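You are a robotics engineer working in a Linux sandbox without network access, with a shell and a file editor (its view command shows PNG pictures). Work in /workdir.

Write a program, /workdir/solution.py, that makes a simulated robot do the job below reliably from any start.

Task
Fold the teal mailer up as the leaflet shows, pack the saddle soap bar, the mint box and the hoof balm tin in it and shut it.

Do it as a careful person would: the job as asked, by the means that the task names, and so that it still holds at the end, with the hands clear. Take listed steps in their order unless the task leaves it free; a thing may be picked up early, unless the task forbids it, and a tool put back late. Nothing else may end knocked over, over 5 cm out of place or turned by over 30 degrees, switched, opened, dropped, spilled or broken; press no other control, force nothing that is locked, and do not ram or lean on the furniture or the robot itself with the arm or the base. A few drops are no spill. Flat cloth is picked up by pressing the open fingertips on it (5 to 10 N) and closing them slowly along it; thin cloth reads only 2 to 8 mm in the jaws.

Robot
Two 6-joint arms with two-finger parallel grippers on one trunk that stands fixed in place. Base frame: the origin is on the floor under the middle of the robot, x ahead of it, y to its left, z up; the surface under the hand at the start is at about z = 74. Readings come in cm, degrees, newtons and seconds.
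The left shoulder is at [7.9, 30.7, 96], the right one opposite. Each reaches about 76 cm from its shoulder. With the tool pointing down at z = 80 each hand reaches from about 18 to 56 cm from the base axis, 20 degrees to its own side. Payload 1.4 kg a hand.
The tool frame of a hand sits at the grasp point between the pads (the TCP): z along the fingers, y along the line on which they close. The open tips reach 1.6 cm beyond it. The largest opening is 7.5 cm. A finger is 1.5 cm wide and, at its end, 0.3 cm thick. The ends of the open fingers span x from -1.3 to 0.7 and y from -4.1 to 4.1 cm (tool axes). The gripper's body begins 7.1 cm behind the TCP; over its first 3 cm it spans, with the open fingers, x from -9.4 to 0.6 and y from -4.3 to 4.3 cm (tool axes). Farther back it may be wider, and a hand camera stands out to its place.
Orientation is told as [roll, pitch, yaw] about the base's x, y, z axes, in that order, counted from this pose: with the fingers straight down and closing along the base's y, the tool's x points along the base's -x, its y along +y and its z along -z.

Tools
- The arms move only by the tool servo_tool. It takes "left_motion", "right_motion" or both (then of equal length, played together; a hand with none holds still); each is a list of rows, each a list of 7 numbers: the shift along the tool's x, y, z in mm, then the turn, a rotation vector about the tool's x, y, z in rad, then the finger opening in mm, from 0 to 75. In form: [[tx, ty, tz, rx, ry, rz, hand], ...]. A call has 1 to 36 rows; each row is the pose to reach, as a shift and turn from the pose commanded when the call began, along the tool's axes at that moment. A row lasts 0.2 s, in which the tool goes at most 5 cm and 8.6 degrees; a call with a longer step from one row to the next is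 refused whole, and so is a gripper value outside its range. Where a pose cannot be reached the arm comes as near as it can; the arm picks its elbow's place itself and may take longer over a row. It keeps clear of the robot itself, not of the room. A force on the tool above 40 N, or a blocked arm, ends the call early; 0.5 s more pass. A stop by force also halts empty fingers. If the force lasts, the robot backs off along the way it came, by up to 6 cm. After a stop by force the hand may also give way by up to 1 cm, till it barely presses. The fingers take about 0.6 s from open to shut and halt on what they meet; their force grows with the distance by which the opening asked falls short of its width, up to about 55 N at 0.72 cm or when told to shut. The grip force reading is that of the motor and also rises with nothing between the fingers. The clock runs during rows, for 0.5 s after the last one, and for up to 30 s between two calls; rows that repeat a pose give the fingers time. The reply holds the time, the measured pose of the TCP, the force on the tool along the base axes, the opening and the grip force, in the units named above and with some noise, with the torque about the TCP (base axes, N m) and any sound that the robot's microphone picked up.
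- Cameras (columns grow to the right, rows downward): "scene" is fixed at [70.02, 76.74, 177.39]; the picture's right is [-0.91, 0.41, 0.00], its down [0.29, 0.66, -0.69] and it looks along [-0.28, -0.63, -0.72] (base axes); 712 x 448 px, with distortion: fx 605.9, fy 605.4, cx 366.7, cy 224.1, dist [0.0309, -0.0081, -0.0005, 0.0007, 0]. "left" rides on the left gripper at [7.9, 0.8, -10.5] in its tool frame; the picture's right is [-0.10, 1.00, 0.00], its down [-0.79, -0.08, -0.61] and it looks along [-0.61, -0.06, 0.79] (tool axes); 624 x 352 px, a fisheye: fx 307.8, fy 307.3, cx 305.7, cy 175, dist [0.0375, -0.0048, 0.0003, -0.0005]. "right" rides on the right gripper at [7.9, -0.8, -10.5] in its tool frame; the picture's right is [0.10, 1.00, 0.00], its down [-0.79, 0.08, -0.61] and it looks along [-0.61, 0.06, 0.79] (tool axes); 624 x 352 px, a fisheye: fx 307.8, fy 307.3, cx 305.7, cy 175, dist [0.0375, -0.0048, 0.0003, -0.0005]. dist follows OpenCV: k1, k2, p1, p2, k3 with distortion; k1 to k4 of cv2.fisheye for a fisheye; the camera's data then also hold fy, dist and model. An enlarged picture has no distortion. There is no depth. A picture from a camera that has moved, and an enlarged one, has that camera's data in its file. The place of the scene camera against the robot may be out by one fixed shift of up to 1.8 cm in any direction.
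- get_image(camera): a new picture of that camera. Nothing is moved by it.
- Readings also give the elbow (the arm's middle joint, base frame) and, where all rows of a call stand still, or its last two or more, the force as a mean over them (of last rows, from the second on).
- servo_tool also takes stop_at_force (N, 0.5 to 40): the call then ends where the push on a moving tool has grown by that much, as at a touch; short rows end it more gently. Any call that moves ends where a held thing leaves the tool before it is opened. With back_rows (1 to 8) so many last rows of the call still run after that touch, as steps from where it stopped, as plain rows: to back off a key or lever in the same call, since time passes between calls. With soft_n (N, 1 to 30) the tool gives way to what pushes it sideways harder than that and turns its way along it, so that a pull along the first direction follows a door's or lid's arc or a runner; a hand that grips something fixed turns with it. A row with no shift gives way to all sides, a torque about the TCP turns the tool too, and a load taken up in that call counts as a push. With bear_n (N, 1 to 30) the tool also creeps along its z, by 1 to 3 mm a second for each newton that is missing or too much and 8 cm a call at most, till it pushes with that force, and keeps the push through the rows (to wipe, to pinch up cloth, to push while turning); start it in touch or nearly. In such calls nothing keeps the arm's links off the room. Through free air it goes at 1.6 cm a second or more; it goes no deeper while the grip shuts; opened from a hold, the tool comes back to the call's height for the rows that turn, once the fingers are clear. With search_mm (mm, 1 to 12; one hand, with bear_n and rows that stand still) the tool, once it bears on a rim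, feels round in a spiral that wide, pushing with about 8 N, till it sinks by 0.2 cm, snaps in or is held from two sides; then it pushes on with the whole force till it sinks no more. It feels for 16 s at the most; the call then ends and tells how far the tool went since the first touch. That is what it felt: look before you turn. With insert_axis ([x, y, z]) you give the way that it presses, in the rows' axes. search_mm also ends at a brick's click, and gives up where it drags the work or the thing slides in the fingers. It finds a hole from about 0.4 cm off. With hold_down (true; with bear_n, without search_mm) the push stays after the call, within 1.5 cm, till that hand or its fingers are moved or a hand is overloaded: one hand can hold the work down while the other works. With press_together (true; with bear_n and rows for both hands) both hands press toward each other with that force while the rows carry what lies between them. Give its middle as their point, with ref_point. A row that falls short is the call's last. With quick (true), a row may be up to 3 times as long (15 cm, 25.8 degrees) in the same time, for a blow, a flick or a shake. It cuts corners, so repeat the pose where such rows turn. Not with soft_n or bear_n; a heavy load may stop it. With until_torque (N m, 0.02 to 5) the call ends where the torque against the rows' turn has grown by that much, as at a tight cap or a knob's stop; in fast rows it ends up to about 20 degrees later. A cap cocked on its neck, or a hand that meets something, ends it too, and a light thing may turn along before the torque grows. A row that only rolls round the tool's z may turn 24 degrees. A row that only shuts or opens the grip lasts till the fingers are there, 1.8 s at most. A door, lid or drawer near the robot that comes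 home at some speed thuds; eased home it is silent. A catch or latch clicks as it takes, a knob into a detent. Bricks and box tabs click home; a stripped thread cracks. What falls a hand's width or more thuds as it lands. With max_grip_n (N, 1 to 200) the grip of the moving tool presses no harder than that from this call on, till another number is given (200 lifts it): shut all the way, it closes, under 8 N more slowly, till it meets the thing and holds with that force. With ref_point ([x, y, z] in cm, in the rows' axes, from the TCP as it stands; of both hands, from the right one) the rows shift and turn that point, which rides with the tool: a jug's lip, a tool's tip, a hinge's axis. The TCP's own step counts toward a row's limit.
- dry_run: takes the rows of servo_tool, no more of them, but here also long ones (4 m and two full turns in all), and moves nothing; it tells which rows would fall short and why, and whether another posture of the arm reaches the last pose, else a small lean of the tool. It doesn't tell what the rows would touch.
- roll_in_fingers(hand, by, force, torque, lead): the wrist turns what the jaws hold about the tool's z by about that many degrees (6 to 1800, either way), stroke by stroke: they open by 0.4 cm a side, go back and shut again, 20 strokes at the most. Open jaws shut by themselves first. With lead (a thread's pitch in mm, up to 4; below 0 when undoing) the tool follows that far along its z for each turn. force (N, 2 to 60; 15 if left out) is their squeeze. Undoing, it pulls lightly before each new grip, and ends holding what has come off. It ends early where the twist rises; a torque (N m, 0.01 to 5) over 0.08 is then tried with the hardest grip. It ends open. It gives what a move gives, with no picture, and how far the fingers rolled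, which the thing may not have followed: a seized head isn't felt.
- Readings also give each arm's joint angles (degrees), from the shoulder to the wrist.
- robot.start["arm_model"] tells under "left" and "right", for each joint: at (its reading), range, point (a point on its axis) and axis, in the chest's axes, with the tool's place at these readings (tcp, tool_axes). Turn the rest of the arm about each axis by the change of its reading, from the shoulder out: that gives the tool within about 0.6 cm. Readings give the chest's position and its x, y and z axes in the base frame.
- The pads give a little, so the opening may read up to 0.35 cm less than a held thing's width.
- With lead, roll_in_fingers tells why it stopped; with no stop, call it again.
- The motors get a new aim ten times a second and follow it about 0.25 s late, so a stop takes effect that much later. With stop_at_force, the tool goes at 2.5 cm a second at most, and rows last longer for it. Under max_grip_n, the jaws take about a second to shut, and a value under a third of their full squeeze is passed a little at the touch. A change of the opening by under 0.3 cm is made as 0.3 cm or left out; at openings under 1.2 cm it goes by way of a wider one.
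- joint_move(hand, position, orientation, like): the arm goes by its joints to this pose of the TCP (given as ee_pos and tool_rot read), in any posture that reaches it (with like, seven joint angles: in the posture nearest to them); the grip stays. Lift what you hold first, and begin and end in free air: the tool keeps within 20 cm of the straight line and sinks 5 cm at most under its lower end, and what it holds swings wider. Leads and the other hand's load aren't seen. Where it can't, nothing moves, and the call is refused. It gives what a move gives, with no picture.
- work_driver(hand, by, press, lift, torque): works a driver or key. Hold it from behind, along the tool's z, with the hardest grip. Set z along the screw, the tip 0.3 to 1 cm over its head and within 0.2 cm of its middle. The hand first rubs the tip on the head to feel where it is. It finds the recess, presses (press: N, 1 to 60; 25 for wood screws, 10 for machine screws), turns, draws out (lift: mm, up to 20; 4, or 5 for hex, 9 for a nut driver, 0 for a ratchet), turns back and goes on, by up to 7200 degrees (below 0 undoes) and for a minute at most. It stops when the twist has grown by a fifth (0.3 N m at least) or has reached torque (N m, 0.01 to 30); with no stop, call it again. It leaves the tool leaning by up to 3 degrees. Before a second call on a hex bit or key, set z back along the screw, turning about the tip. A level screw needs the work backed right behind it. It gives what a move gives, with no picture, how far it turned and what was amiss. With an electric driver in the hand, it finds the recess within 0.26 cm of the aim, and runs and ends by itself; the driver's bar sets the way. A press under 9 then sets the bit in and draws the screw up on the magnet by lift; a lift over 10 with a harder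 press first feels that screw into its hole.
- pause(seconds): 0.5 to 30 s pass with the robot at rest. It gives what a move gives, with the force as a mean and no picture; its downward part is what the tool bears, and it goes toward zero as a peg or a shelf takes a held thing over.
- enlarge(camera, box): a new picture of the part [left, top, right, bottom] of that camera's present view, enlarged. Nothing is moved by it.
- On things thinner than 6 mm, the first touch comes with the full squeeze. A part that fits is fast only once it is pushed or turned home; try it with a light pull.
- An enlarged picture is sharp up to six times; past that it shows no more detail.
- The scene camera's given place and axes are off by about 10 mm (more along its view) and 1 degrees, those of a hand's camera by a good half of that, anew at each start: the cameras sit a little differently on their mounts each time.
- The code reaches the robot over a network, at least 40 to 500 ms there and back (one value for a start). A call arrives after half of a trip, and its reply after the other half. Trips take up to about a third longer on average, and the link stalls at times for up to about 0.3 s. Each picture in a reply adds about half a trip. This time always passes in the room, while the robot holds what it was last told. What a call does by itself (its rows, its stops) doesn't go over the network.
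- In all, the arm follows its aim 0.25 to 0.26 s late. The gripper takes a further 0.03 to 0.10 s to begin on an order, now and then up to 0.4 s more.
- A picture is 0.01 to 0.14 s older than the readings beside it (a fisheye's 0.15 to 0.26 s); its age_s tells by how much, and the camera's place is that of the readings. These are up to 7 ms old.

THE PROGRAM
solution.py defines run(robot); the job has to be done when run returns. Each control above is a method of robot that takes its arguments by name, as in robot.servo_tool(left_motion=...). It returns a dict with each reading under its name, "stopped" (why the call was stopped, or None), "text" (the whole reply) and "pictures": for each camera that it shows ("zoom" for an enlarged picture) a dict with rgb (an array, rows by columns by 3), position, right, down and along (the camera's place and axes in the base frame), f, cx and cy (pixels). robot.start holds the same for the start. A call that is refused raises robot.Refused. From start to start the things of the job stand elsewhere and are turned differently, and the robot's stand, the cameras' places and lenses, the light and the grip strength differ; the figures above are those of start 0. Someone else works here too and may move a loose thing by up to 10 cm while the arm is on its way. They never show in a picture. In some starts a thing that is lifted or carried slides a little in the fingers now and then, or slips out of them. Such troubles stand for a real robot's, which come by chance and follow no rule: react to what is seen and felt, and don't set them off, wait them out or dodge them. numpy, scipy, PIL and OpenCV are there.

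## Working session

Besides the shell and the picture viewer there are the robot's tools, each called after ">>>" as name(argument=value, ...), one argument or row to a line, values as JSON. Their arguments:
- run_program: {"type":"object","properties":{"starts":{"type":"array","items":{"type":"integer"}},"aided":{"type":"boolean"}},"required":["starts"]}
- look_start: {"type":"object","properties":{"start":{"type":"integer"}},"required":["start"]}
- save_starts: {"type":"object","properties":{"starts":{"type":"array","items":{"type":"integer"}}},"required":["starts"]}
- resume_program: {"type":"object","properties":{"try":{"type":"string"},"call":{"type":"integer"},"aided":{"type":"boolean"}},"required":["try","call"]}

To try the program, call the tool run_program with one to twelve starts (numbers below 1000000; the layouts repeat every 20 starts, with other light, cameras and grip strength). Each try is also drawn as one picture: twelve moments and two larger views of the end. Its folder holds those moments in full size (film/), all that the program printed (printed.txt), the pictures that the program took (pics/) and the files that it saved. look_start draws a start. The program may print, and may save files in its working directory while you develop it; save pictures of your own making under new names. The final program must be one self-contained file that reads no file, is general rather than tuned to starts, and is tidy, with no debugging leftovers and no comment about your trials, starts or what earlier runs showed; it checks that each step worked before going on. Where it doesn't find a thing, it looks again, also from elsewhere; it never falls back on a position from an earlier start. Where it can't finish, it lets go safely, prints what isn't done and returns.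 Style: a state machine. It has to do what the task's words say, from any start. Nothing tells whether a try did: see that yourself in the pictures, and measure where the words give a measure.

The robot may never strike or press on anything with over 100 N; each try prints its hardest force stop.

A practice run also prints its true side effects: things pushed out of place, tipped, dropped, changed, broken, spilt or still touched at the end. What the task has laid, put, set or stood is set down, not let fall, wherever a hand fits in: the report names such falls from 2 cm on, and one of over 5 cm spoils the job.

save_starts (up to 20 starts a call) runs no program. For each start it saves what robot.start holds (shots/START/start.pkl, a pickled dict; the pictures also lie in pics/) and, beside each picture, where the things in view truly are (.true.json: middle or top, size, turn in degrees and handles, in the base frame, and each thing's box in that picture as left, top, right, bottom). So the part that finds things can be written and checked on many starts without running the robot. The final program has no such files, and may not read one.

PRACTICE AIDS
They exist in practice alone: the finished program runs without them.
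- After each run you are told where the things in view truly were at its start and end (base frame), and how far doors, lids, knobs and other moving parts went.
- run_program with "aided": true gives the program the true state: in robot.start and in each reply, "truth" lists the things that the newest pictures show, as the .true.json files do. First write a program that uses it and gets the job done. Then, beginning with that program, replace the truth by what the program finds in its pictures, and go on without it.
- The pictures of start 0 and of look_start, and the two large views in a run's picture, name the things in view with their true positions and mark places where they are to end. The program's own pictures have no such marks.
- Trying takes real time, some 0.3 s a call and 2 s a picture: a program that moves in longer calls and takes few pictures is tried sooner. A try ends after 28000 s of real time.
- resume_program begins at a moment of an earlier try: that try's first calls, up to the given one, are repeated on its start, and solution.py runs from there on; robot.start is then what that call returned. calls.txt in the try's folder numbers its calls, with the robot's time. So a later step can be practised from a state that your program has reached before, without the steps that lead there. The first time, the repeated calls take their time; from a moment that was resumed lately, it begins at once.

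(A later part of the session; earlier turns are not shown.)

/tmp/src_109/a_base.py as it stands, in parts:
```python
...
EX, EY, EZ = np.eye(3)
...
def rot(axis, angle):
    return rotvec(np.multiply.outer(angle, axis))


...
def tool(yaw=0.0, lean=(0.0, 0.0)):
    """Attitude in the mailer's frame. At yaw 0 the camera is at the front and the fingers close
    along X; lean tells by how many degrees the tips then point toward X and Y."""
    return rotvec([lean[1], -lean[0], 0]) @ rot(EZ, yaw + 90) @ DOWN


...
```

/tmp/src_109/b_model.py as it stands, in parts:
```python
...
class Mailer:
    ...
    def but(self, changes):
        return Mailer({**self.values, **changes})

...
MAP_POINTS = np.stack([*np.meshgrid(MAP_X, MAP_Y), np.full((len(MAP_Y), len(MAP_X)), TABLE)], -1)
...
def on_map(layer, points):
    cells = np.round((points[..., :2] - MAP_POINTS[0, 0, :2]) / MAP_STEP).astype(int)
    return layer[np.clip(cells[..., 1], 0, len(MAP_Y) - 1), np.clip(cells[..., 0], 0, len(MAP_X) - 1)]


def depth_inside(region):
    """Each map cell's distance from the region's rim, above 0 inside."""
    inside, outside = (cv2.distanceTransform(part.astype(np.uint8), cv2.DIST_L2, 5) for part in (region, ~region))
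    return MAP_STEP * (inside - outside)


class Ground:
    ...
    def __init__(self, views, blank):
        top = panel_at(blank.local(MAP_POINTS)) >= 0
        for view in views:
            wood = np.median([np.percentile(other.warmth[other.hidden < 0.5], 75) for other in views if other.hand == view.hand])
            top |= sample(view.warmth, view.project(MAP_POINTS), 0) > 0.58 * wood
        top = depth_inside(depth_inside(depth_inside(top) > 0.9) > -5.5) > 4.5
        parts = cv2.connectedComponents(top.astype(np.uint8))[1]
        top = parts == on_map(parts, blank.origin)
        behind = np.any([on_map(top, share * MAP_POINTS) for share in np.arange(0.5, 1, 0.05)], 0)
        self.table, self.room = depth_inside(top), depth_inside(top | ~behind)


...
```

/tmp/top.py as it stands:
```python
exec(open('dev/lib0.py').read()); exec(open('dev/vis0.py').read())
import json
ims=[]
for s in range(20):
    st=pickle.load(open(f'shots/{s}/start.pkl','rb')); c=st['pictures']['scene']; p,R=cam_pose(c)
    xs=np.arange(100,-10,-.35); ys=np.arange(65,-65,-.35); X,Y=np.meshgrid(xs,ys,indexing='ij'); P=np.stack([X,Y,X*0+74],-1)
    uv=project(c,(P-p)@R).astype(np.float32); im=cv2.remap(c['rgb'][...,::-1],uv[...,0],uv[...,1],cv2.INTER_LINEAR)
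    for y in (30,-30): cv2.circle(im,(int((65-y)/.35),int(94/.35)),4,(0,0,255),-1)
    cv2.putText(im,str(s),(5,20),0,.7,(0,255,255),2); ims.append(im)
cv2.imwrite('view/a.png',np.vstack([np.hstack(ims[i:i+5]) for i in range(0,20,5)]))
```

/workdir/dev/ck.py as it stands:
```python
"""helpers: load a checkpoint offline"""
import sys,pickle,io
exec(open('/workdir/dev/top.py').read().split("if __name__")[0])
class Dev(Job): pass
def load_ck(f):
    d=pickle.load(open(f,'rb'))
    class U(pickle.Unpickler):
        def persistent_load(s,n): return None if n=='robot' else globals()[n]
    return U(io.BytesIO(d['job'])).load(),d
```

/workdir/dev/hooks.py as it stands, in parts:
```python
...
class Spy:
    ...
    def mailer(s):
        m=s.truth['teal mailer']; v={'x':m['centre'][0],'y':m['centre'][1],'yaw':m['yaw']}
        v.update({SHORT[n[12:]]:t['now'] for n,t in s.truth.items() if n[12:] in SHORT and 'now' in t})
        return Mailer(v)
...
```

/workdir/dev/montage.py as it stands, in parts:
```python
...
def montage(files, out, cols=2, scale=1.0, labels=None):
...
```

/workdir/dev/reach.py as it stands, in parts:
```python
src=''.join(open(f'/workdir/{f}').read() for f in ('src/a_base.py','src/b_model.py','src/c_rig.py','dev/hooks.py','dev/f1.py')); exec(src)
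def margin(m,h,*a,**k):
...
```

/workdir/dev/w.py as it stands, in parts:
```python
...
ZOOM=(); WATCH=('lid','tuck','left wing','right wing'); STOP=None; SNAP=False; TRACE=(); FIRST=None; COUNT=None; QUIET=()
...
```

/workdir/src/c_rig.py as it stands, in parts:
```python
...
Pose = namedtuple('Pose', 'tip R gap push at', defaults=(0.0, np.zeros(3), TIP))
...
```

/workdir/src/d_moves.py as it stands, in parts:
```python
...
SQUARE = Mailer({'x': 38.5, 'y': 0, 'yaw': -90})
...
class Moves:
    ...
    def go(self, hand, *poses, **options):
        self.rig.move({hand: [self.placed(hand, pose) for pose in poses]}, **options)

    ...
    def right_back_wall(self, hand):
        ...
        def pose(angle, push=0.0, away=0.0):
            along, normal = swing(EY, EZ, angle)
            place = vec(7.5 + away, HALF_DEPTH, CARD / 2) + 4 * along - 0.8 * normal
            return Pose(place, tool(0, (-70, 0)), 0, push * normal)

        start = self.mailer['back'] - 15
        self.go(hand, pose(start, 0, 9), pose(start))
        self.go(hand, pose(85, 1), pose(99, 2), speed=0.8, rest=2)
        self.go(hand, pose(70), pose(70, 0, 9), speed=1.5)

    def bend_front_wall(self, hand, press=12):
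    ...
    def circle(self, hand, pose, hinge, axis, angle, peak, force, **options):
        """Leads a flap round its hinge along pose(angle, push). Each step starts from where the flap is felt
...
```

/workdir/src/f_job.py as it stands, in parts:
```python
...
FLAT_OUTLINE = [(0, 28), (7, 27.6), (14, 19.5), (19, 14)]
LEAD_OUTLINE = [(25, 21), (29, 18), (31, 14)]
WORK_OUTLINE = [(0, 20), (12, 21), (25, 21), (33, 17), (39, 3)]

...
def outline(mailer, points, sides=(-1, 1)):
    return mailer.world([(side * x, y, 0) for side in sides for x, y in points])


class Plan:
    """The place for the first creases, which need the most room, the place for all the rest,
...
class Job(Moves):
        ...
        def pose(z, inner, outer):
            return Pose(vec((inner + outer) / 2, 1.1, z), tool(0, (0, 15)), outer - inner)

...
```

```bash
cd /workdir; export OMP_NUM_THREADS=1; python3 - <<'E'
p='src/d_moves.py'; s=open(p).read()
def rep(a,b):
    global s
    assert s.count(a)==1,(s.count(a),a)
    s=s.replace(a,b)
rep('''            return Pose(place, tool(0, (-70, 0)), 0, push * normal)

        start = self.mailer['back'] - 15
        self.go(hand, pose(start, 0, 9), pose(start))
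        self.go(hand, pose(85, 1), pose(99, 2), speed=0.8, rest=2)
        self.go(hand, pose(70), pose(70, 0, 9), speed=1.5)
''','''            return Pose(place, rot(EZ, -8) @ tool(0, (-70, 0)), 0, push * normal)

        start = self.mailer['back'] - 15
        self.go(hand, pose(start, 0, 6.5), pose(start))
        self.go(hand, pose(85, 1), pose(99, 2), speed=0.8, rest=2)
        self.go(hand, pose(70), pose(70, 0, 8), speed=1.5)
''')
open(p,'w').write(s)
p='src/f_job.py'; s=open(p).read()
rep("LEAD_OUTLINE = [(25, 21), (29, 18), (31, 14)]","LEAD_OUTLINE = [(25, 21), (32, 18), (35, 13)]")
rep("(33, 17), (39, 3)]","(35, 17), (41, 3)]")
open(p,'w').write(s)
E
python3 dev/supp.py | head -12; cat > /tmp/t.py <<'E'
exec(open('/workdir/dev/ck.py').read())
for a in sorted(glob.glob('/workdir/runs/109_start*')+glob.glob('/workdir/runs/113_start*'),key=lambda a:int(a.split('start')[1])%20):
    j=load_ck(sorted(glob.glob(a+'/ck_*.pkl'))[-1])[0]; p=Plan(j.ground); f=lambda m:(float(m['x']),int(m['y']),m['yaw'])
    if (f(p.first),f(p.work),p.lead)!=(f(j.plan.first),f(j.plan.work),j.plan.lead): print(a[-2:],f(j.plan.first),f(j.plan.work),j.plan.lead,'->',f(p.first),f(p.work),p.lead)
E
python3 /tmp/t.py
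```

```text
lead outline [28.  28.4 29.8 35.7 36.8]
    slide_under_lid    [19.7 23.7 28.3 33.1 33.7]
    raise_back_wall    [19.7 22.4 26.4 32.5 34.1]
    crease             [15.5 20.1 25.5 32.3 33.8]
    tip_base           [19.7 22.4 25.1 26.1 25.7]
    scoop              [18.4 21.1 23.8 24.1 22.2]
    look               [ 7.1 11.8 17.7 23.7 25.5]
    hold               [15.8 16.9 20.7 23.6 23.6]
work outline [21.  25.  30.2 37.2 38.8]
    fold_ear           [20.3 24.1 30.4 35.4 35.8]
    right_back_wall    [15.3 19.  25.9 32.9 34.6]
    bend_back_wall     [16.4 20.9 26.3 32.5 34.1]
20 (38.5, 0, -90) (38.5, 4, -90) right -> (38.5, 0, -90) (37.5, 4, -90) left
40 (38.5, 0, -90) (38.5, 4, -90) right -> (38.5, 0, -90) (37.5, -2, -90) left
```

```bash
cd /workdir; export OMP_NUM_THREADS=1; cat > /tmp/t.py <<'E'
exec(open('/workdir/dev/ck.py').read())
ims=[]
for a in ('109_start20','113_start40'):
    j=load_ck(sorted(glob.glob('/workdir/runs/'+a+'/ck_*.pkl'))[-1])[0]; g=j.ground
    for y in (-2,0,2,4,6,8):
        m=SQUARE.but({'x':37.5,'y':y}); print(a,y,on_map(g.room,outline(m,WORK_OUTLINE)).round(0))
    im=np.dstack([(g.table>0)*120,(g.room>0)*120,0*g.room]).astype(np.uint8)[::-1,::-1]
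    ims.append(cv2.resize(im,None,fx=400/im.shape[1],fy=400/im.shape[1],interpolation=0))
print(MAP_POINTS[0,0],MAP_POINTS[-1,-1],MAP_POINTS.shape)
montage(ims,'/tmp/m.png',2)
E
python3 /tmp/t.py
```

```text
109_start20 -2 [22. 22. 13.  9. 19. 22. 10.  1. -4.  1.]
109_start20 0 [24. 21. 12.  7. 19. 24. 12.  2. -3.  2.]
109_start20 2 [26. 20. 11.  6. 20. 26. 14.  4. -1.  4.]
109_start20 4 [27. 18.  9.  5. 20. 27. 16.  5.  0.  5.]
109_start20 6 [26. 17.  8.  5. 20. 26. 18.  6.  2.  6.]
109_start20 8 [24. 15.  7.  6. 21. 24. 20.  8.  3.  8.]
113_start40 -2 [22. 23. 14.  9. 19. 22. 10.  0.  0.  0.]
113_start40 0 [24. 21. 12.  7. 19. 24. 12.  2. -1.  2.]
113_start40 2 [26. 20. 11.  6. 20. 26. 14.  4. -1.  3.]
113_start40 4 [28. 19.  9.  5. 20. 28. 16.  5.  0.  5.]
113_start40 6 [26. 17.  8.  5. 20. 26. 18.  6.  2.  6.]
113_start40 8 [25. 16.  7.  6. 21. 25. 20.  8.  3.  8.]
[  0. -75.  74.] [89.5 74.5 74. ] (300, 180, 3)
```

View /tmp/m.png

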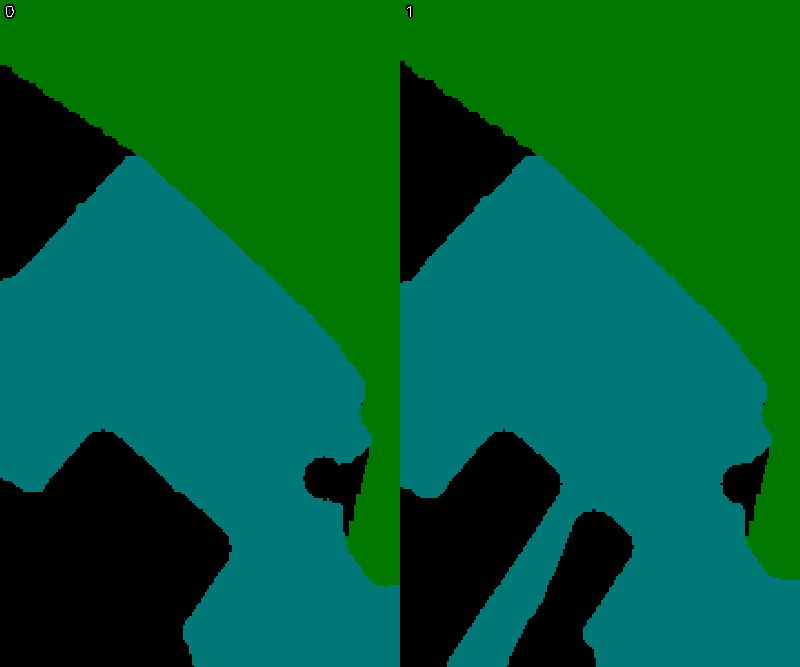

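```bash
cd /workdir; export OMP_NUM_THREADS=1; grep -n "def depth_inside" -A6 src/b_model.py; python3 - <<'E'
p='src/b_model.py'; s=open(p).read()
a="        self.table, self.room = depth_inside(top), depth_inside(top | ~behind)\n"
assert a in s
s=s.replace(a,"        wide = depth_inside(depth_inside(top | ~behind) > 6) > -6\n        self.table, self.room = depth_inside(top), depth_inside(wide)\n")
open(p,'w').write(s)
E
cat > /tmp/t.py <<'E'
exec(open('/workdir/dev/ck.py').read())
ims=[]
for a in sorted(glob.glob('/workdir/runs/109_start*')+glob.glob('/workdir/runs/110_start*')+glob.glob('/workdir/runs/113_start*'),key=lambda a:int(a.split('start')[1])%20):
    j=load_ck(sorted(glob.glob(a+'/ck_*.pkl'))[-1])[0]; g=j.ground; old=g.room; g.room=depth_inside(depth_inside(g.room>6)>-6); p=Plan(g); f=lambda m:(float(m['x']),int(m['y']),m['yaw'])
    if (f(p.first),f(p.work),p.lead)!=(f(j.plan.first),f(j.plan.work),j.plan.lead): print(a[-2:],f(j.plan.first),f(j.plan.work),j.plan.lead,'->',f(p.first),f(p.work),p.lead)
    im=np.dstack([(g.table>0)*160,(g.room>0)*120,((old>0)&(g.room<=0))*255]).astype(np.uint8)[::-1,::-1].copy()
    for m,O,c in ((p.work,WORK_OUTLINE,(255,255,255)),(p.first,FLAT_OUTLINE,(0,255,255))):
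        for x,y,_ in outline(m,O): cv2.circle(im,(int(179-2*x),int(299-2*(y+75))),2,c,-1)
    ims.append((np.ascontiguousarray(np.rot90(im,-1)),a[-2:]))
montage([i for i,_ in ims],'/tmp/m.png',6,.75,[l for _,l in ims])
E
python3 /tmp/t.py
```

```text
416:def depth_inside(region):
417-    """Each map cell's distance from the region's rim, above 0 inside."""
418-    inside, outside = (cv2.distanceTransform(part.astype(np.uint8), cv2.DIST_L2, 5) for part in (region, ~region))
419-    return MAP_STEP * (inside - outside)
420-
421-
422-class Ground:
20 (38.5, 0, -90) (38.5, 4, -90) right -> (38.5, 0, -90) (37.5, 4, -90) left
20 (38.5, 0, -90) (38.5, 4, -90) right -> (38.5, 0, -90) (37.5, 4, -90) left
40 (38.5, 0, -90) (38.5, 4, -90) right -> (38.5, 0, -90) (37.5, 4, -90) left
21 (30.5, 0, -90) (38.5, 0, -90) right -> (29.5, 0, -90) (37.5, 0, -90) right
41 (30.5, 0, -90) (38.5, -2, -90) right -> (29.5, 0, -90) (37.5, 0, -90) right
23 (29.5, 0, -90) (36.5, 6, -90) right -> (29.5, -6, -90) (36.5, 6, -90) right
43 (29.5, 0, -90) (36.5, 0, -90) right -> (29.5, -2, -90) (36.5, 2, -90) right
24 (37.5, 0, -90) (38.5, 0, -90) right -> (36.5, 0, -90) (38.5, 0, -90) right
25 (36.5, 0, -90) (38.5, 0, -90) right -> (35.5, 0, -90) (38.5, 0, -90) right
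45 (36.5, 0, -90) (38.5, 0, -90) right -> (35.5, 0, -90) (38.5, 0, -90) right
28 (37.5, 0, -90) (38.5, 0, -90) right -> (36.5, 0, -90) (38.5, 0, -90) right
34 (34.5, 0, -90) (38.5, 0, -90) right -> (33.5, 0, -90) (38.5, 0, -90) right
36 (29.5, 4, -90) (36.5, -4, -90) right -> (29.5, 0, -90) (36.5, -4, -90) right
38 (35.5, 0, -90) (38.5, 0, -90) right -> (34.5, 0, -90) (38.5, 0, -90) right
38 (35.5, 0, -90) (38.5, 0, -90) right -> (34.5, 0, -90) (38.5, 0, -90) right
```

View /tmp/m.png

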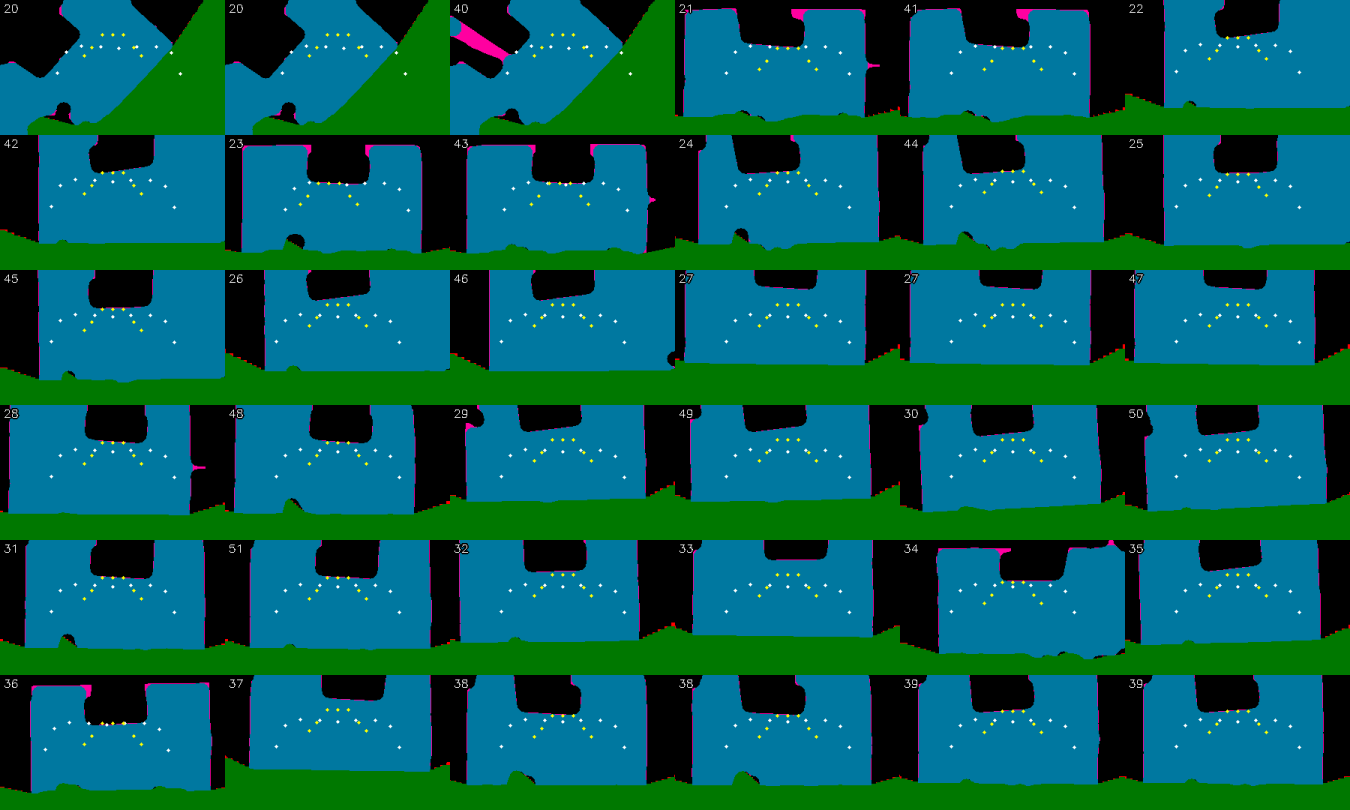

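```bash
cd /workdir; export OMP_NUM_THREADS=1; sed -i 's/> 6) > -6$/> 6) > -6.4/' src/b_model.py; sed -i 's/>6)>-6)/>6)>-6.4)/' /tmp/t.py; python3 /tmp/t.py; cat > dev/o.py <<'E'
TRACE=('take_lid',); SNAP='z'; ZOOM=((0,4,11),11); WATCH=('lid','tuck')
E
python3 dev/build.py dev/w.py,dev/o.py
cat dev/sum.py | head -30
```

```text
20 (38.5, 0, -90) (38.5, 4, -90) right -> (38.5, 0, -90) (37.5, 4, -90) left
20 (38.5, 0, -90) (38.5, 4, -90) right -> (38.5, 0, -90) (37.5, 4, -90) left
40 (38.5, 0, -90) (38.5, 4, -90) right -> (38.5, 0, -90) (37.5, 4, -90) left
41 (30.5, 0, -90) (38.5, -2, -90) right -> (30.5, 0, -90) (38.5, 0, -90) right
23 (29.5, 0, -90) (36.5, 6, -90) right -> (29.5, 0, -90) (36.5, 4, -90) right
36 (29.5, 4, -90) (36.5, -4, -90) right -> (29.5, 2, -90) (36.5, -4, -90) right
39 (37.5, 0, -90) (38.5, 0, -90) right -> (38.5, 0, -90) (38.5, 0, -90) right
39 (37.5, 0, -90) (38.5, 0, -90) right -> (38.5, 0, -90) (38.5, 0, -90) right
"""sum.py RUN [-v]: compact logs of a run"""
import sys,glob,re
KEY={'crease':'front back lw rw','back_wall':'back lid','front_wall':'front back','ears':'back lfe lbe rfe rbe','side':'front back','tuck':'lid tuck lw rw','wing':'lid tuck lw rw','close':'back lid tuck lw rw','press':'back lid tuck lw rw','pack':'lid','shift':'','calibrate':'','lock':'','square_wing':'lw rw'}
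for d in sorted(glob.glob(f'/workdir/runs/{sys.argv[1]}*')):
    out=[]; st=''
    for l in open(d+'/log.txt'):
        l=l.rstrip()
        if m:=re.match(r'(\d+) t(\d+) (\S+) ?(.*)',l): st=m[3]; out.append(f"\n {m[1]} {m[3]}{' '+m[4].split()[-1] if m[4] else ''}:" if st in('survey','crease','ears','pack','tuck') and not(st=='ears' and 'ears' in ''.join(out[-4:])) else f" | {m[1]} {m[3]}{' '+m[4].split()[-1] if m[4] else ''}:")
        elif m:=re.match(r'  saw a(\S+) (M\S+) ([^|]*)(?:\| \[(.*?)\] ?(.*))?',l):
            v=dict(p.split('=') for p in m[3].split()); keys=KEY.get(st,'').split()
            if st=='ears': keys=[k for k in keys if k=='back' or 0<int(v.get(k,0))<86]
            if st=='side': keys+=[h+p for h in 'lr' for p in 'oti' if h+p in v and v[h+p]!='90' and abs(int(v[h+p]))>9]
            err=[e for e in (m[5] or '').split() if not re.match(r'[lr][ti][+-](\d|1[0-2])$',e) and not re.match(r'\w+[+-][5-7]$',e)]
            pe=[float(x) for x in (m[4] or '0').split()]
            out.append(' '+' '.join(([m[2]] if st in('shift','calibrate','side','close') else [])+[f'{k}{v[k]}' for k in keys if k in v]+(['a'+m[1]] if float(m[1])<.7 else [])+(['ERR']+err if err else [])+([f'PERR{pe}'] if max(map(abs,pe[:2]))>.5 else [])))
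        elif m:=re.match(r'  find (\w+) (None|\[(.*?)\] (\S+) f(\S+))',l): out.append(f" {m[1][0]}"+('-' if m[2]=='None' else '('+','.join(f'{float(x):.0f}' if st!='pack' or abs(float(m[3].split()[0]))>9 else f'{float(x):.1f}' for x in m[3].split())+(f' f{m[5]}' if float(m[5])<.5 else '')+')'))
        elif 'heard: click' in l: out.append(' click')
        elif 'left the tool' in l and st in('side','close','lock'): pass
        elif m:=re.match(r'  cal (\d+) of (\d+).*off (.*)',l): out.append(f' cal{m[1]}/{m[2]}{m[3].replace("  "," ")}')
        elif l.startswith('   !'): out.append(' ['+re.sub(r"\['stopped.*|; the commanded.*",'',l[3:])[:110]+']')
        elif l.startswith('    '):
            if '-v' in sys.argv: out.append('\n'+l)
        else: out.append(' '+l.strip())
    print(d.split('/')[-1]+re.sub(r'( \w\([^)]*\))\1+',r'\1',''.join(out)))
```

>>> run_program(
  starts=[52,53,54,55,56,57,58,59,60,61,62,63],
  aided=true,
)

```text
start 52: the program ran to its end; ended at 1101 s after 416 calls; force stops 0; side effects: none; picture: runs/122_start52/film.png
truly, at the start (base frame, cm): teal mailer middle [38.3, -12.6, 74.1], turned -62.0 degrees; saddle soap bar middle [57.2, 18.7, 74.9], turned -99.0 degrees; teal mailer inside top [38.7, -12.4, 74.3], turned -62.0 degrees; mint box middle [29.7, 22.5, 74.8], turned -146.0 degrees; hoof balm tin middle [38.4, -44.5, 74.9], turned 70.0 degrees; teal mailer left inner wall middle [29.2, 4.5, 74.1], turned to -0.0 degrees (shut 90.0, open 0.0); teal mailer left wall top middle [30.8, 1.5, 74.1], turned to -0.0 degrees (shut 90.0, open 0.0); teal mailer left outer wall middle [32.4, -1.6, 74.1], turned to -0.0 degrees (shut 90.0, open 0.0); teal mailer right front ear middle [36.4, -26.3, 74.1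], turned to -0.0 degrees (shut 90.0, open 0.0); teal mailer left front ear middle [25.8, -6.5, 74.1], turned to -0.0 degrees (shut 90.0, open 0.0); teal mailer front wall middle [31.0, -16.5, 74.1], turned to 0.0 degrees (shut 90.0, open 0.0); teal mailer left back ear middle [40.2, 1.2, 74.1], turned to 0.0 degrees (shut 90.0, open 0.0); teal mailer right outer wall middle [44.2, -23.6, 74.1], turned to -0.0 degrees (shut 90.0, open 0.0); teal mailer right wall top middle [45.9, -26.7, 74.1], turned to -0.0 degrees (shut 90.0, open 0.0); teal mailer right inner wall middle [47.5, -29.7, 74.1], turned to -0.0 degrees (shut 90.0, open 0.0); teal mailer left lid wing middle [47.8, 4.4, 74.1], turned to 0.0 degrees (shut 90.0, open 0.0)
truly, at the end (base frame, cm): teal mailer middle [39.6, -0.4, 74.1], turned -92.0 degrees; saddle soap bar middle [40.6, 4.3, 75.2], turned -2.0 degrees; mint box middle [40.7, 0.1, 75.1], turned 178.0 degrees; teal mailer right wall top middle [39.3, -9.4, 80.5], turned to 80.6 degrees (shut 90.0, open 0.0); teal mailer left wall top middle [39.9, 8.6, 80.5], turned to 81.3 degrees (shut 90.0, open 0.0); teal mailer right lid wing middle [39.5, -8.5, 77.9], turned to 92.8 degrees (shut 90.0, open 0.0); teal mailer right outer wall middle [39.3, -9.7, 77.3], turned to 89.6 degrees (shut 90.0, open 0.0); teal mailer right inner wall middle [39.4, -9.0, 77.5], turned to 98.7 degrees (shut 90.0, open 0.0); teal mailer left lid wing middle [40.1, 7.8, 77.9], turned to 89.9 degrees (shut 90.0, open 0.0); teal mailer left outer wall middle [39.9, 9.0, 77.3], turned to 89.6 degrees (shut 90.0, open 0.0); teal mailer left inner wall middle [39.9, 8.3, 77.5], turned to 98.0 degrees (shut 90.0, open 0.0); teal mailer lid middle [39.7, -0.4, 80.2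], turned to 91.4 degrees (shut 90.0, open 0.0); teal mailer front wall middle [34.4, -0.2, 77.3], turned to 89.2 degrees (shut 90.0, open 0.0); teal mailer tuck flap middle [34.7, -0.2, 77.2], turned to 88.2 degrees (shut 90.0, open 0.0); teal mailer back wall middle [44.7, -0.5, 77.3], turned to 91.2 degrees (shut 90.0, open 0.0); mailer leaflet middle [77.9, -3.8, 87.3], turned -91.0 degrees
truly, parts that move: teal mailer left inner wall turns from 90 (shut) to 0 (open) degrees: -0 at the start, -0 to 102.5 on the way, 98 at the end; teal mailer left wall top turns from 90 (shut) to 0 (open) degrees: -0 at the start, -0.1 to 99.5 on the way, 81.3 at the end; teal mailer left outer wall turns from 90 (shut) to 0 (open) degrees: -0 at the start, -0 to 90.5 on the way, 89.6 at the end; teal mailer right front ear turns from 90 (shut) to 0 (open) degrees: -0 at the start, -38.8 to 172 on the way, 89.5 at the end; teal mailer left front ear turns from 90 (shut) to 0 (open) degrees: -0 at the start, -38.8 to 172 on the way, 89.5 at the end; teal mailer front wall turns from 90 (shut) to 0 (open) degrees: 0 at the start, 0 to 149.7 on the way, 89.2 at the end; teal mailer left back ear turns from 90 (shut) to 0 (open) degrees: 0 at the start, -49 to 157 on the way, 89.5 at the end; teal mailer right outer wall turns from 90 (shut) to 0 (open) degrees: -0 at the start, -0 to 90.7 on the way, 89.6 at the end

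start 53: the program ran to its end; ended at 1117 s after 452 calls; force stops 0; side effects: none; picture: runs/122_start53/film.png
truly, at the start (base frame, cm): teal mailer middle [46.1, -6.3, 74.1], turned -85.0 degrees; saddle soap bar middle [61.1, 27.3, 74.9], turned 45.0 degrees; teal mailer inside top [46.5, -6.3, 74.3], turned -85.0 degrees; mint box middle [44.0, 29.5, 74.8], turned -121.0 degrees; hoof balm tin middle [54.3, -38.4, 74.9], turned 53.0 degrees; teal mailer front wall middle [37.9, -7.0, 74.1], turned to 0.0 degrees (shut 90.0, open 0.0); teal mailer left front ear middle [37.0, 4.2, 74.1], turned to -0.0 degrees (shut 90.0, open 0.0); teal mailer right front ear middle [38.9, -18.2, 74.1], turned to -0.0 degrees (shut 90.0, open 0.0); teal mailer left inner wall middle [44.5, 13.0, 74.1], turned to -0.0 degrees (shut 90.0, open 0.0); teal mailer left wall top middle [44.7, 9.6, 74.1], turned to -0.0 degrees (shut 90.0, open 0.0); teal mailer left outer wall middle [45.0, 6.2, 74.1], turned to -0.0 degrees (shut 90.0, open 0.0); teal mailer right outer wall middle [47.1, -18.7, 74.1], turned to -0.0 degrees (shut 90.0, open 0.0); teal mailer right wall top middle [47.4, -22.2, 74.1], turned to -0.0 degrees (shut 90.0, open 0.0); teal mailer right inner wall middle [47.7, -25.6, 74.1], turned to -0.0 degrees (shut 90.0, open 0.0); teal mailer left back ear middle [53.3, 5.6, 74.1], turned to 0.0 degrees (shut 90.0, open 0.0); teal mailer back wall middle [54.4, -5.6, 74.1], turned to -0.0 degrees (shut 90.0, open 0.0)
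truly, at the end (base frame, cm): mint box middle [41.9, -0.5, 75.1], turned 178.0 degrees; teal mailer left wall top middle [41.2, 7.7, 80.5], turned to 81.5 degrees (shut 90.0, open 0.0); teal mailer right wall top middle [40.8, -10.3, 80.5], turned to 80.8 degrees (shut 90.0, open 0.0); teal mailer left outer wall middle [41.2, 8.1, 77.3], turned to 89.6 degrees (shut 90.0, open 0.0); teal mailer right lid wing middle [40.9, -9.5, 77.9], turned to 89.5 degrees (shut 90.0, open 0.0); teal mailer left inner wall middle [41.2, 7.3, 77.5], turned to 97.7 degrees (shut 90.0, open 0.0); teal mailer right outer wall middle [40.8, -10.6, 77.3], turned to 89.6 degrees (shut 90.0, open 0.0); teal mailer right inner wall middle [40.8, -9.9, 77.5], turned to 98.5 degrees (shut 90.0, open 0.0); teal mailer lid middle [41.0, -1.3, 80.2], turned to 91.4 degrees (shut 90.0, open 0.0); teal mailer front wall middle [35.8, -1.2, 77.3], turned to 89.2 degrees (shut 90.0, open 0.0); teal mailer tuck flap middle [36.1, -1.2, 77.2], turned to 88.2 degrees (shut 90.0, open 0.0)
truly, parts that move: teal mailer front wall turns from 90 (shut) to 0 (open) degrees: 0 at the start, 0 to 149.8 on the way, 89.2 at the end; teal mailer left front ear turns from 90 (shut) to 0 (open) degrees: -0 at the start, -39.2 to 171.7 on the way, 89.5 at the end; teal mailer right front ear turns from 90 (shut) to 0 (open) degrees: -0 at the start, -39.2 to 166.3 on the way, 89.5 at the end; teal mailer left inner wall turns from 90 (shut) to 0 (open) degrees: -0 at the start, -0 to 99.2 on the way, 97.7 at the end; teal mailer left wall top turns from 90 (shut) to 0 (open) degrees: -0 at the start, -0 to 99.5 on the way, 81.5 at the end; teal mailer left outer wall turns from 90 (shut) to 0 (open) degrees: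 -0 at the start, -0 to 90.5 on the way, 89.6 at the end; teal mailer right outer wall turns from 90 (shut) to 0 (open) degrees: -0 at the start, -0 to 90.6 on the way, 89.6 at the end; teal mailer right wall top turns from 90 (shut) to 0 (open) degrees: -0 at the start, -0 to 89.7 on the way, 80.8 at the end

start 54: the program ran to its end; ended at 1166 s after 443 calls; force stops 0; side effects: none; picture: runs/122_start54/film.png
truly, at the start (base frame, cm): teal mailer middle [25.6, 11.7, 74.1], turned -61.0 degrees; saddle soap bar middle [40.1, 39.2, 74.9], turned 44.0 degrees; teal mailer inside top [25.9, 11.9, 74.3], turned -61.0 degrees; mint box middle [56.0, 42.5, 74.8], turned -89.0 degrees; hoof balm tin middle [21.3, -24.8, 74.9], turned -38.0 degrees; teal mailer right outer wall middle [31.6, 0.7, 74.1], turned to -0.0 degrees (shut 90.0, open 0.0); teal mailer right front ear middle [23.9, -2.1, 74.1], turned to -0.0 degrees (shut 90.0, open 0.0); teal mailer right wall top middle [33.3, -2.3, 74.1], turned to -0.0 degrees (shut 90.0, open 0.0); teal mailer right inner wall middle [34.9, -5.3, 74.1], turned to -0.0 degrees (shut 90.0, open 0.0); teal mailer front wall middle [18.3, 7.7, 74.1], turned to 0.0 degrees (shut 90.0, open 0.0); teal mailer right back ear middle [38.1, 5.8, 74.1], turned to 0.0 degrees (shut 90.0, open 0.0); teal mailer back wall middle [32.8, 15.7, 74.1], turned to -0.0 degrees (shut 90.0, open 0.0); teal mailer right lid wing middle [45.0, 10.4, 74.1], turned to 0.0 degrees (shut 90.0, open 0.0); teal mailer left lid wing middle [34.8, 28.8, 74.1], turned to 0.0 degrees (shut 90.0, open 0.0); teal mailer left front ear middle [13.0, 17.6, 74.1], turned to -0.0 degrees (shut 90.0, open 0.0); teal mailer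 left back ear middle [27.2, 25.5, 74.1], turned to 0.0 degrees (shut 90.0, open 0.0)
truly, at the end (base frame, cm): teal mailer middle [38.6, 0.7, 74.1], turned -92.0 degrees; saddle soap bar middle [40.0, 5.0, 75.2], turned -1.0 degrees; teal mailer inside top [39.0, 0.7, 74.3], turned -92.0 degrees; mint box middle [53.0, 42.5, 76.0], turned -91.0 degrees; hoof balm tin middle [21.3, -24.8, 74.9], turned -38.0 degrees; teal mailer right wall top middle [38.3, -8.3, 80.5], turned to 80.2 degrees (shut 90.0, open 0.0); teal mailer left wall top middle [38.9, 9.7, 80.5], turned to 81.1 degrees (shut 90.0, open 0.0); teal mailer right lid wing middle [47.0, -10.1, 84.0], turned to 8.2 degrees (shut 90.0, open 0.0); teal mailer right outer wall middle [38.3, -8.6, 77.3], turned to 89.6 degrees (shut 90.0, open 0.0); teal mailer right inner wall middle [38.3, -7.9, 77.5], turned to 99.0 degrees (shut 90.0, open 0.0); teal mailer left outer wall middle [38.9, 10.1, 77.3], turned to 89.6 degrees (shut 90.0, open 0.0); teal mailer left inner wall middle [38.9, 9.4, 77.5], turned to 98.2 degrees (shut 90.0, open 0.0); teal mailer left lid wing middle [48.0, 10.9, 83.7], turned to 1.0 degrees (shut 90.0, open 0.0); teal mailer front wall middle [33.4, 0.9, 77.3], turned to 89.8 degrees (shut 90.0, open 0.0); teal mailer lid middle [47.6, 0.4, 83.7], turned to -48.3 degrees (shut 90.0, open 0.0); teal mailer back wall middle [43.8, 0.5, 77.3], turned to 89.2 degrees (shut 90.0, open 0.0)
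truly, parts that move: teal mailer right outer wall turns from 90 (shut) to 0 (open) degrees: -0 at the start, -0 to 90.6 on the way, 89.6 at the end; teal mailer right front ear turns from 90 (shut) to 0 (open) degrees: -0 at the start, -34.4 to 168.1 on the way, 89.5 at the end; teal mailer right wall top turns from 90 (shut) to 0 (open) degrees: -0 at the start, -0 to 99.2 on the way, 80.2 at the end; teal mailer right inner wall turns from 90 (shut) to 0 (open) degrees: -0 at the start, -0 to 105.8 on the way, 99 at the end; teal mailer front wall turns from 90 (shut) to 0 (open) degrees: 0 at the start, 0 to 148.6 on the way, 89.8 at the end; teal mailer right back ear turns from 90 (shut) to 0 (open) degrees: 0 at the start, -62.9 to 150.4 on the way, 89.5 at the end; teal mailer back wall turns from 90 (shut) to 0 (open) degrees: -0 at the start, -0.2 to 156.5 on the way, 89.2 at the end; teal mailer right lid wing turns from 90 (shut) to 0 (open) degrees: 0 at the start, 0 to 25.2 on the way, 8.2 at the end

start 55: the program ran to its end; ended at 1481 s after 497 calls; force stops 0; side effects: none; picture: runs/122_start55/film.png
truly, at the start (base frame, cm): teal mailer middle [41.1, -5.1, 74.1], turned -107.0 degrees; saddle soap bar middle [51.4, 27.9, 74.9], turned -77.0 degrees; teal mailer inside top [41.5, -5.3, 74.3], turned -107.0 degrees; mint box middle [31.2, 31.8, 74.8], turned -25.0 degrees; hoof balm tin middle [60.0, -30.1, 74.9], turned 177.0 degrees; teal mailer right front ear middle [30.0, -13.5, 74.1], turned to -0.0 degrees (shut 90.0, open 0.0); teal mailer front wall middle [33.2, -2.7, 74.1], turned to 0.0 degrees (shut 90.0, open 0.0); teal mailer right outer wall middle [37.4, -17.1, 74.1], turned to -0.0 degrees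 (shut 90.0, open 0.0); teal mailer right wall top middle [36.4, -20.4, 74.1], turned to -0.0 degrees (shut 90.0, open 0.0); teal mailer right inner wall middle [35.4, -23.7, 74.1], turned to -0.0 degrees (shut 90.0, open 0.0); teal mailer right back ear middle [45.6, -18.3, 74.1], turned to 0.0 degrees (shut 90.0, open 0.0); teal mailer back wall middle [49.0, -7.6, 74.1], turned to -0.0 degrees (shut 90.0, open 0.0); teal mailer left front ear middle [36.6, 8.0, 74.1], turned to -0.0 degrees (shut 90.0, open 0.0); teal mailer left outer wall middle [44.8, 6.8, 74.1], turned to -0.0 degrees (shut 90.0, open 0.0); teal mailer left back ear middle [52.2, 3.2, 74.1], turned to 0.0 degrees (shut 90.0, open 0.0); teal mailer left wall top middle [45.8, 10.1, 74.1], turned to -0.0 degrees (shut 90.0, open 0.0)
truly, at the end (base frame, cm): teal mailer right wall top middle [39.9, -8.3, 80.5], turned to 84.2 degrees (shut 90.0, open 0.0); teal mailer left wall top middle [39.8, 9.8, 80.5], turned to 79.3 degrees (shut 90.0, open 0.0); teal mailer right lid wing middle [40.0, -7.5, 77.9], turned to 89.1 degrees (shut 90.0, open 0.0); teal mailer right outer wall middle [39.9, -8.6, 77.3], turned to 89.6 degrees (shut 90.0, open 0.0); teal mailer right inner wall middle [39.9, -7.9, 77.5], turned to 95.1 degrees (shut 90.0, open 0.0); teal mailer left lid wing middle [40.0, 9.0, 77.9], turned to 89.7 degrees (shut 90.0, open 0.0); teal mailer left outer wall middle [39.8, 10.1, 77.3], turned to 89.7 degrees (shut 90.0, open 0.0); teal mailer left inner wall middle [39.8, 9.4, 77.5], turned to 99.9 degrees (shut 90.0, open 0.0); teal mailer lid middle [39.9, 0.7, 80.2], turned to 91.4 degrees (shut 90.0, open 0.0); teal mailer front wall middle [34.7, 0.7, 77.3], turned to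 89.2 degrees (shut 90.0, open 0.0); teal mailer back wall middle [44.9, 0.8, 77.3], turned to 91.2 degrees (shut 90.0, open 0.0)
truly, parts that move: teal mailer right front ear turns from 90 (shut) to 0 (open) degrees: -0 at the start, -51.8 to 172 on the way, 89.5 at the end; teal mailer front wall turns from 90 (shut) to 0 (open) degrees: 0 at the start, 0 to 153.2 on the way, 89.2 at the end; teal mailer right outer wall turns from 90 (shut) to 0 (open) degrees: -0 at the start, -0.1 to 90.5 on the way, 89.6 at the end; teal mailer right wall top turns from 90 (shut) to 0 (open) degrees: -0 at the start, -0 to 99.1 on the way, 84.2 at the end; teal mailer right inner wall turns from 90 (shut) to 0 (open) degrees: -0 at the start, -0 to 106.3 on the way, 95.1 at the end; teal mailer right back ear turns from 90 (shut) to 0 (open) degrees: 0 at the start, -68.4 to 157.9 on the way, 89.5 at the end; teal mailer back wall turns from 90 (shut) to 0 (open) degrees: -0 at the start, -0.2 to 158.3 on the way, 91.2 at the end; teal mailer left front ear turns from 90 (shut) to 0 (open) degrees: -0 at the start, -51.8 to 169.8 on the way, 89.5 at the end

start 56: the program ran to its end; ended at 1958 s after 423 calls; force stops 0; side effects: none; picture: runs/122_start56/film.png
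truly, at the start (base frame, cm): teal mailer middle [29.5, 11.4, 74.1], turned -124.0 degrees; saddle soap bar middle [51.0, 24.5, 74.9], turned 101.0 degrees; teal mailer inside top [29.8, 11.2, 74.3], turned -124.0 degrees; mint box middle [41.8, 37.1, 74.8], turned -127.0 degrees; hoof balm tin middle [41.0, -31.8, 74.9], turned 4.0 degrees; teal mailer right back ear middle [29.9, -2.5, 74.1], turned to 0.0 degrees (shut 90.0, open 0.0); teal mailer right outer wall middle [22.5, 1.0, 74.1], turned to -0.0 degrees (shut 90.0, open 0.0); teal mailer right wall top middle [20.5, -1.9, 74.1], turned to -0.0 degrees (shut 90.0, open 0.0); teal mailer right inner wall middle [18.6, -4.7, 74.1], turned to -0.0 degrees (shut 90.0, open 0.0); teal mailer right lid wing middle [37.2, -6.5, 74.1], turned to 0.0 degrees (shut 90.0, open 0.0); teal mailer back wall middle [36.4, 6.7, 74.1], turned to -0.0 degrees (shut 90.0, open 0.0); teal mailer right front ear middle [16.4, 6.6, 74.1], turned to -0.0 degrees (shut 90.0, open 0.0); teal mailer lid middle [43.1, 2.2, 74.1], turned to -0.0 degrees (shut 90.0, open 0.0); teal mailer front wall middle [22.6, 16.0, 74.1], turned to 0.0 degrees (shut 90.0, open 0.0); teal mailer left front ear middle [29.0, 25.3, 74.1], turned to -0.0 degrees (shut 90.0, open 0.0); teal mailer left outer wall middle [36.4, 21.8, 74.1], turned to -0.0 degrees (shut 90.0, open 0.0)
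truly, at the end (base frame, cm): teal mailer middle [28.8, -2.2, 78.0], turned -85.0 degrees; saddle soap bar middle [51.0, 24.5, 74.9], turned 101.0 degrees; teal mailer inside top [29.1, -2.1, 77.8], turned -85.0 degrees; mint box middle [41.8, 37.1, 74.8], turned -127.0 degrees; hoof balm tin middle [48.3, -33.4, 74.9], turned 4.0 degrees; teal mailer right inner wall middle [34.8, -13.0, 82.5], turned to 68.1 degrees (shut 90.0, open 0.0); teal mailer right wall top middle [33.5, -15.6, 81.2], turned to 33.1 degrees (shut 90.0, open 0.0); teal mailer right front ear middle [29.8, -11.2, 82.4], turned to 89.4 degrees (shut 90.0, open 0.0); teal mailer left front ear middle [28.4, 6.5, 82.5], turned to 97.5 degrees (shut 90.0, open 0.0); teal mailer right outer wall middle [31.4, -13.5, 79.5], turned to 46.1 degrees (shut 90.0, open 0.0); teal mailer left wall top middle [27.6, 13.8, 78.2], turned to 0.8 degrees (shut 90.0, open 0.0); teal mailer left inner wall middle [27.4, 17.2, 78.3], turned to 0.6 degrees (shut 90.0, open 0.0); teal mailer left outer wall middle [27.8, 10.3, 78.1], turned to 1.1 degrees (shut 90.0, open 0.0); teal mailer left back ear middle [32.8, 7.0, 77.7], turned to 93.7 degrees (shut 90.0, open 0.0); teal mailer right back ear middle [34.3, -11.1, 77.6], turned to 81.6 degrees (shut 90.0, open 0.0); teal mailer front wall middle [27.6, -2.3, 84.1], turned to 86.2 degrees (shut 90.0, open 0.0)
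truly, parts that move: teal mailer right back ear turns from 90 (shut) to 0 (open) degrees: 0 at the start, -63.3 to 138.1 on the way, 81.6 at the end; teal mailer right outer wall turns from 90 (shut) to 0 (open) degrees: -0 at the start, -0 to 90.6 on the way, 46.1 at the end; teal mailer right wall top turns from 90 (shut) to 0 (open) degrees: -0 at the start, -0 to 64.6 on the way, 33.1 at the end; teal mailer right inner wall turns from 90 (shut) to 0 (open) degrees: -0 at the start, -0 to 119.6 on the way, 68.1 at the end; teal mailer right lid wing turns from 90 (shut) to 0 (open) degrees: 0 at the start, 0 to 28.1 on the way, 8.5 at the end; teal mailer back wall turns from 90 (shut) to 0 (open) degrees: -0 at the start, -0.2 to 156.6 on the way, 83.1 at the end; teal mailer right front ear turns from 90 (shut) to 0 (open) degrees: -0 at the start, -42.8 to 166.1 on the way, 89.4 at the end; teal mailer lid turns from 90 (shut) to 0 (open) degrees: -0 at the start, -82.9 to 3.8 on the way, -43.4 at the end

start 57: the program ran to its end; ended at 1050 s after 416 calls; force stops 0; side effects: none; picture: runs/122_start57/film.png
truly, at the start (base frame, cm): teal mailer middle [41.3, 3.2, 74.1], turned -95.0 degrees; saddle soap bar middle [66.3, 24.6, 74.9], turned -105.0 degrees; teal mailer inside top [41.7, 3.1, 74.3], turned -95.0 degrees; mint box middle [42.4, 34.7, 74.8], turned 145.0 degrees; hoof balm tin middle [41.2, -30.2, 74.9], turned -155.0 degrees; teal mailer right front ear middle [32.2, -7.3, 74.1], turned to -0.0 degrees (shut 90.0, open 0.0); teal mailer right outer wall middle [40.2, -9.3, 74.1], turned to -0.0 degrees (shut 90.0, open 0.0); teal mailer right wall top middle [39.9, -12.8, 74.1], turned to -0.0 degrees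 (shut 90.0, open 0.0); teal mailer right inner wall middle [39.6, -16.1, 74.1], turned to -0.0 degrees (shut 90.0, open 0.0); teal mailer front wall middle [33.1, 3.9, 74.1], turned to 0.0 degrees (shut 90.0, open 0.0); teal mailer left front ear middle [34.1, 15.1, 74.1], turned to -0.0 degrees (shut 90.0, open 0.0); teal mailer right back ear middle [48.5, -8.7, 74.1], turned to 0.0 degrees (shut 90.0, open 0.0); teal mailer left outer wall middle [42.4, 15.6, 74.1], turned to -0.0 degrees (shut 90.0, open 0.0); teal mailer left wall top middle [42.7, 19.1, 74.1], turned to -0.0 degrees (shut 90.0, open 0.0); teal mailer left inner wall middle [43.0, 22.5, 74.1], turned to -0.0 degrees (shut 90.0, open 0.0); teal mailer back wall middle [49.6, 2.5, 74.1], turned to -0.0 degrees (shut 90.0, open 0.0)
truly, at the end (base frame, cm): saddle soap bar middle [41.4, 3.4, 75.2], turned 178.0 degrees; teal mailer left wall top middle [40.3, 7.6, 80.5], turned to 80.7 degrees (shut 90.0, open 0.0); teal mailer right wall top middle [40.2, -10.4, 80.5], turned to 81.0 degrees (shut 90.0, open 0.0); teal mailer left lid wing middle [40.4, 6.7, 77.9], turned to 91.2 degrees (shut 90.0, open 0.0); teal mailer left outer wall middle [40.3, 7.9, 77.3], turned to 89.6 degrees (shut 90.0, open 0.0); teal mailer left inner wall middle [40.3, 7.2, 77.5], turned to 98.6 degrees (shut 90.0, open 0.0); teal mailer right lid wing middle [40.4, -9.7, 77.9], turned to 89.1 degrees (shut 90.0, open 0.0); teal mailer right outer wall middle [40.2, -10.8, 77.3], turned to 89.6 degrees (shut 90.0, open 0.0); teal mailer right inner wall middle [40.2, -10.1, 77.5], turned to 98.2 degrees (shut 90.0, open 0.0); teal mailer lid middle [40.3, -1.4, 80.2], turned to 91.4 degrees (shut 90.0, open 0.0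); teal mailer front wall middle [35.1, -1.4, 77.3], turned to 89.2 degrees (shut 90.0, open 0.0); teal mailer tuck flap middle [35.4, -1.4, 77.2], turned to 88.2 degrees (shut 90.0, open 0.0); teal mailer back wall middle [45.3, -1.4, 77.3], turned to 91.2 degrees (shut 90.0, open 0.0)
truly, parts that move: teal mailer right front ear turns from 90 (shut) to 0 (open) degrees: -0 at the start, -41.8 to 164.6 on the way, 89.5 at the end; teal mailer right outer wall turns from 90 (shut) to 0 (open) degrees: -0 at the start, -0 to 90.4 on the way, 89.6 at the end; teal mailer right wall top turns from 90 (shut) to 0 (open) degrees: -0 at the start, -0 to 99.1 on the way, 81 at the end; teal mailer right inner wall turns from 90 (shut) to 0 (open) degrees: -0 at the start, -0 to 104.3 on the way, 98.2 at the end; teal mailer front wall turns from 90 (shut) to 0 (open) degrees: 0 at the start, 0 to 150.4 on the way, 89.2 at the end; teal mailer left front ear turns from 90 (shut) to 0 (open) degrees: -0 at the start, -41.8 to 169.1 on the way, 89.5 at the end; teal mailer right back ear turns from 90 (shut) to 0 (open) degrees: 0 at the start, -69.8 to 154.6 on the way, 89.5 at the end; teal mailer left outer wall turns from 90 (shut) to 0 (open) degrees: -0 at the start, -0 to 90.5 on the way, 89.6 at the end

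start 58: the program ran to its end; ended at 1236 s after 449 calls; force stops 0; side effects: none; picture: runs/122_start58/film.png
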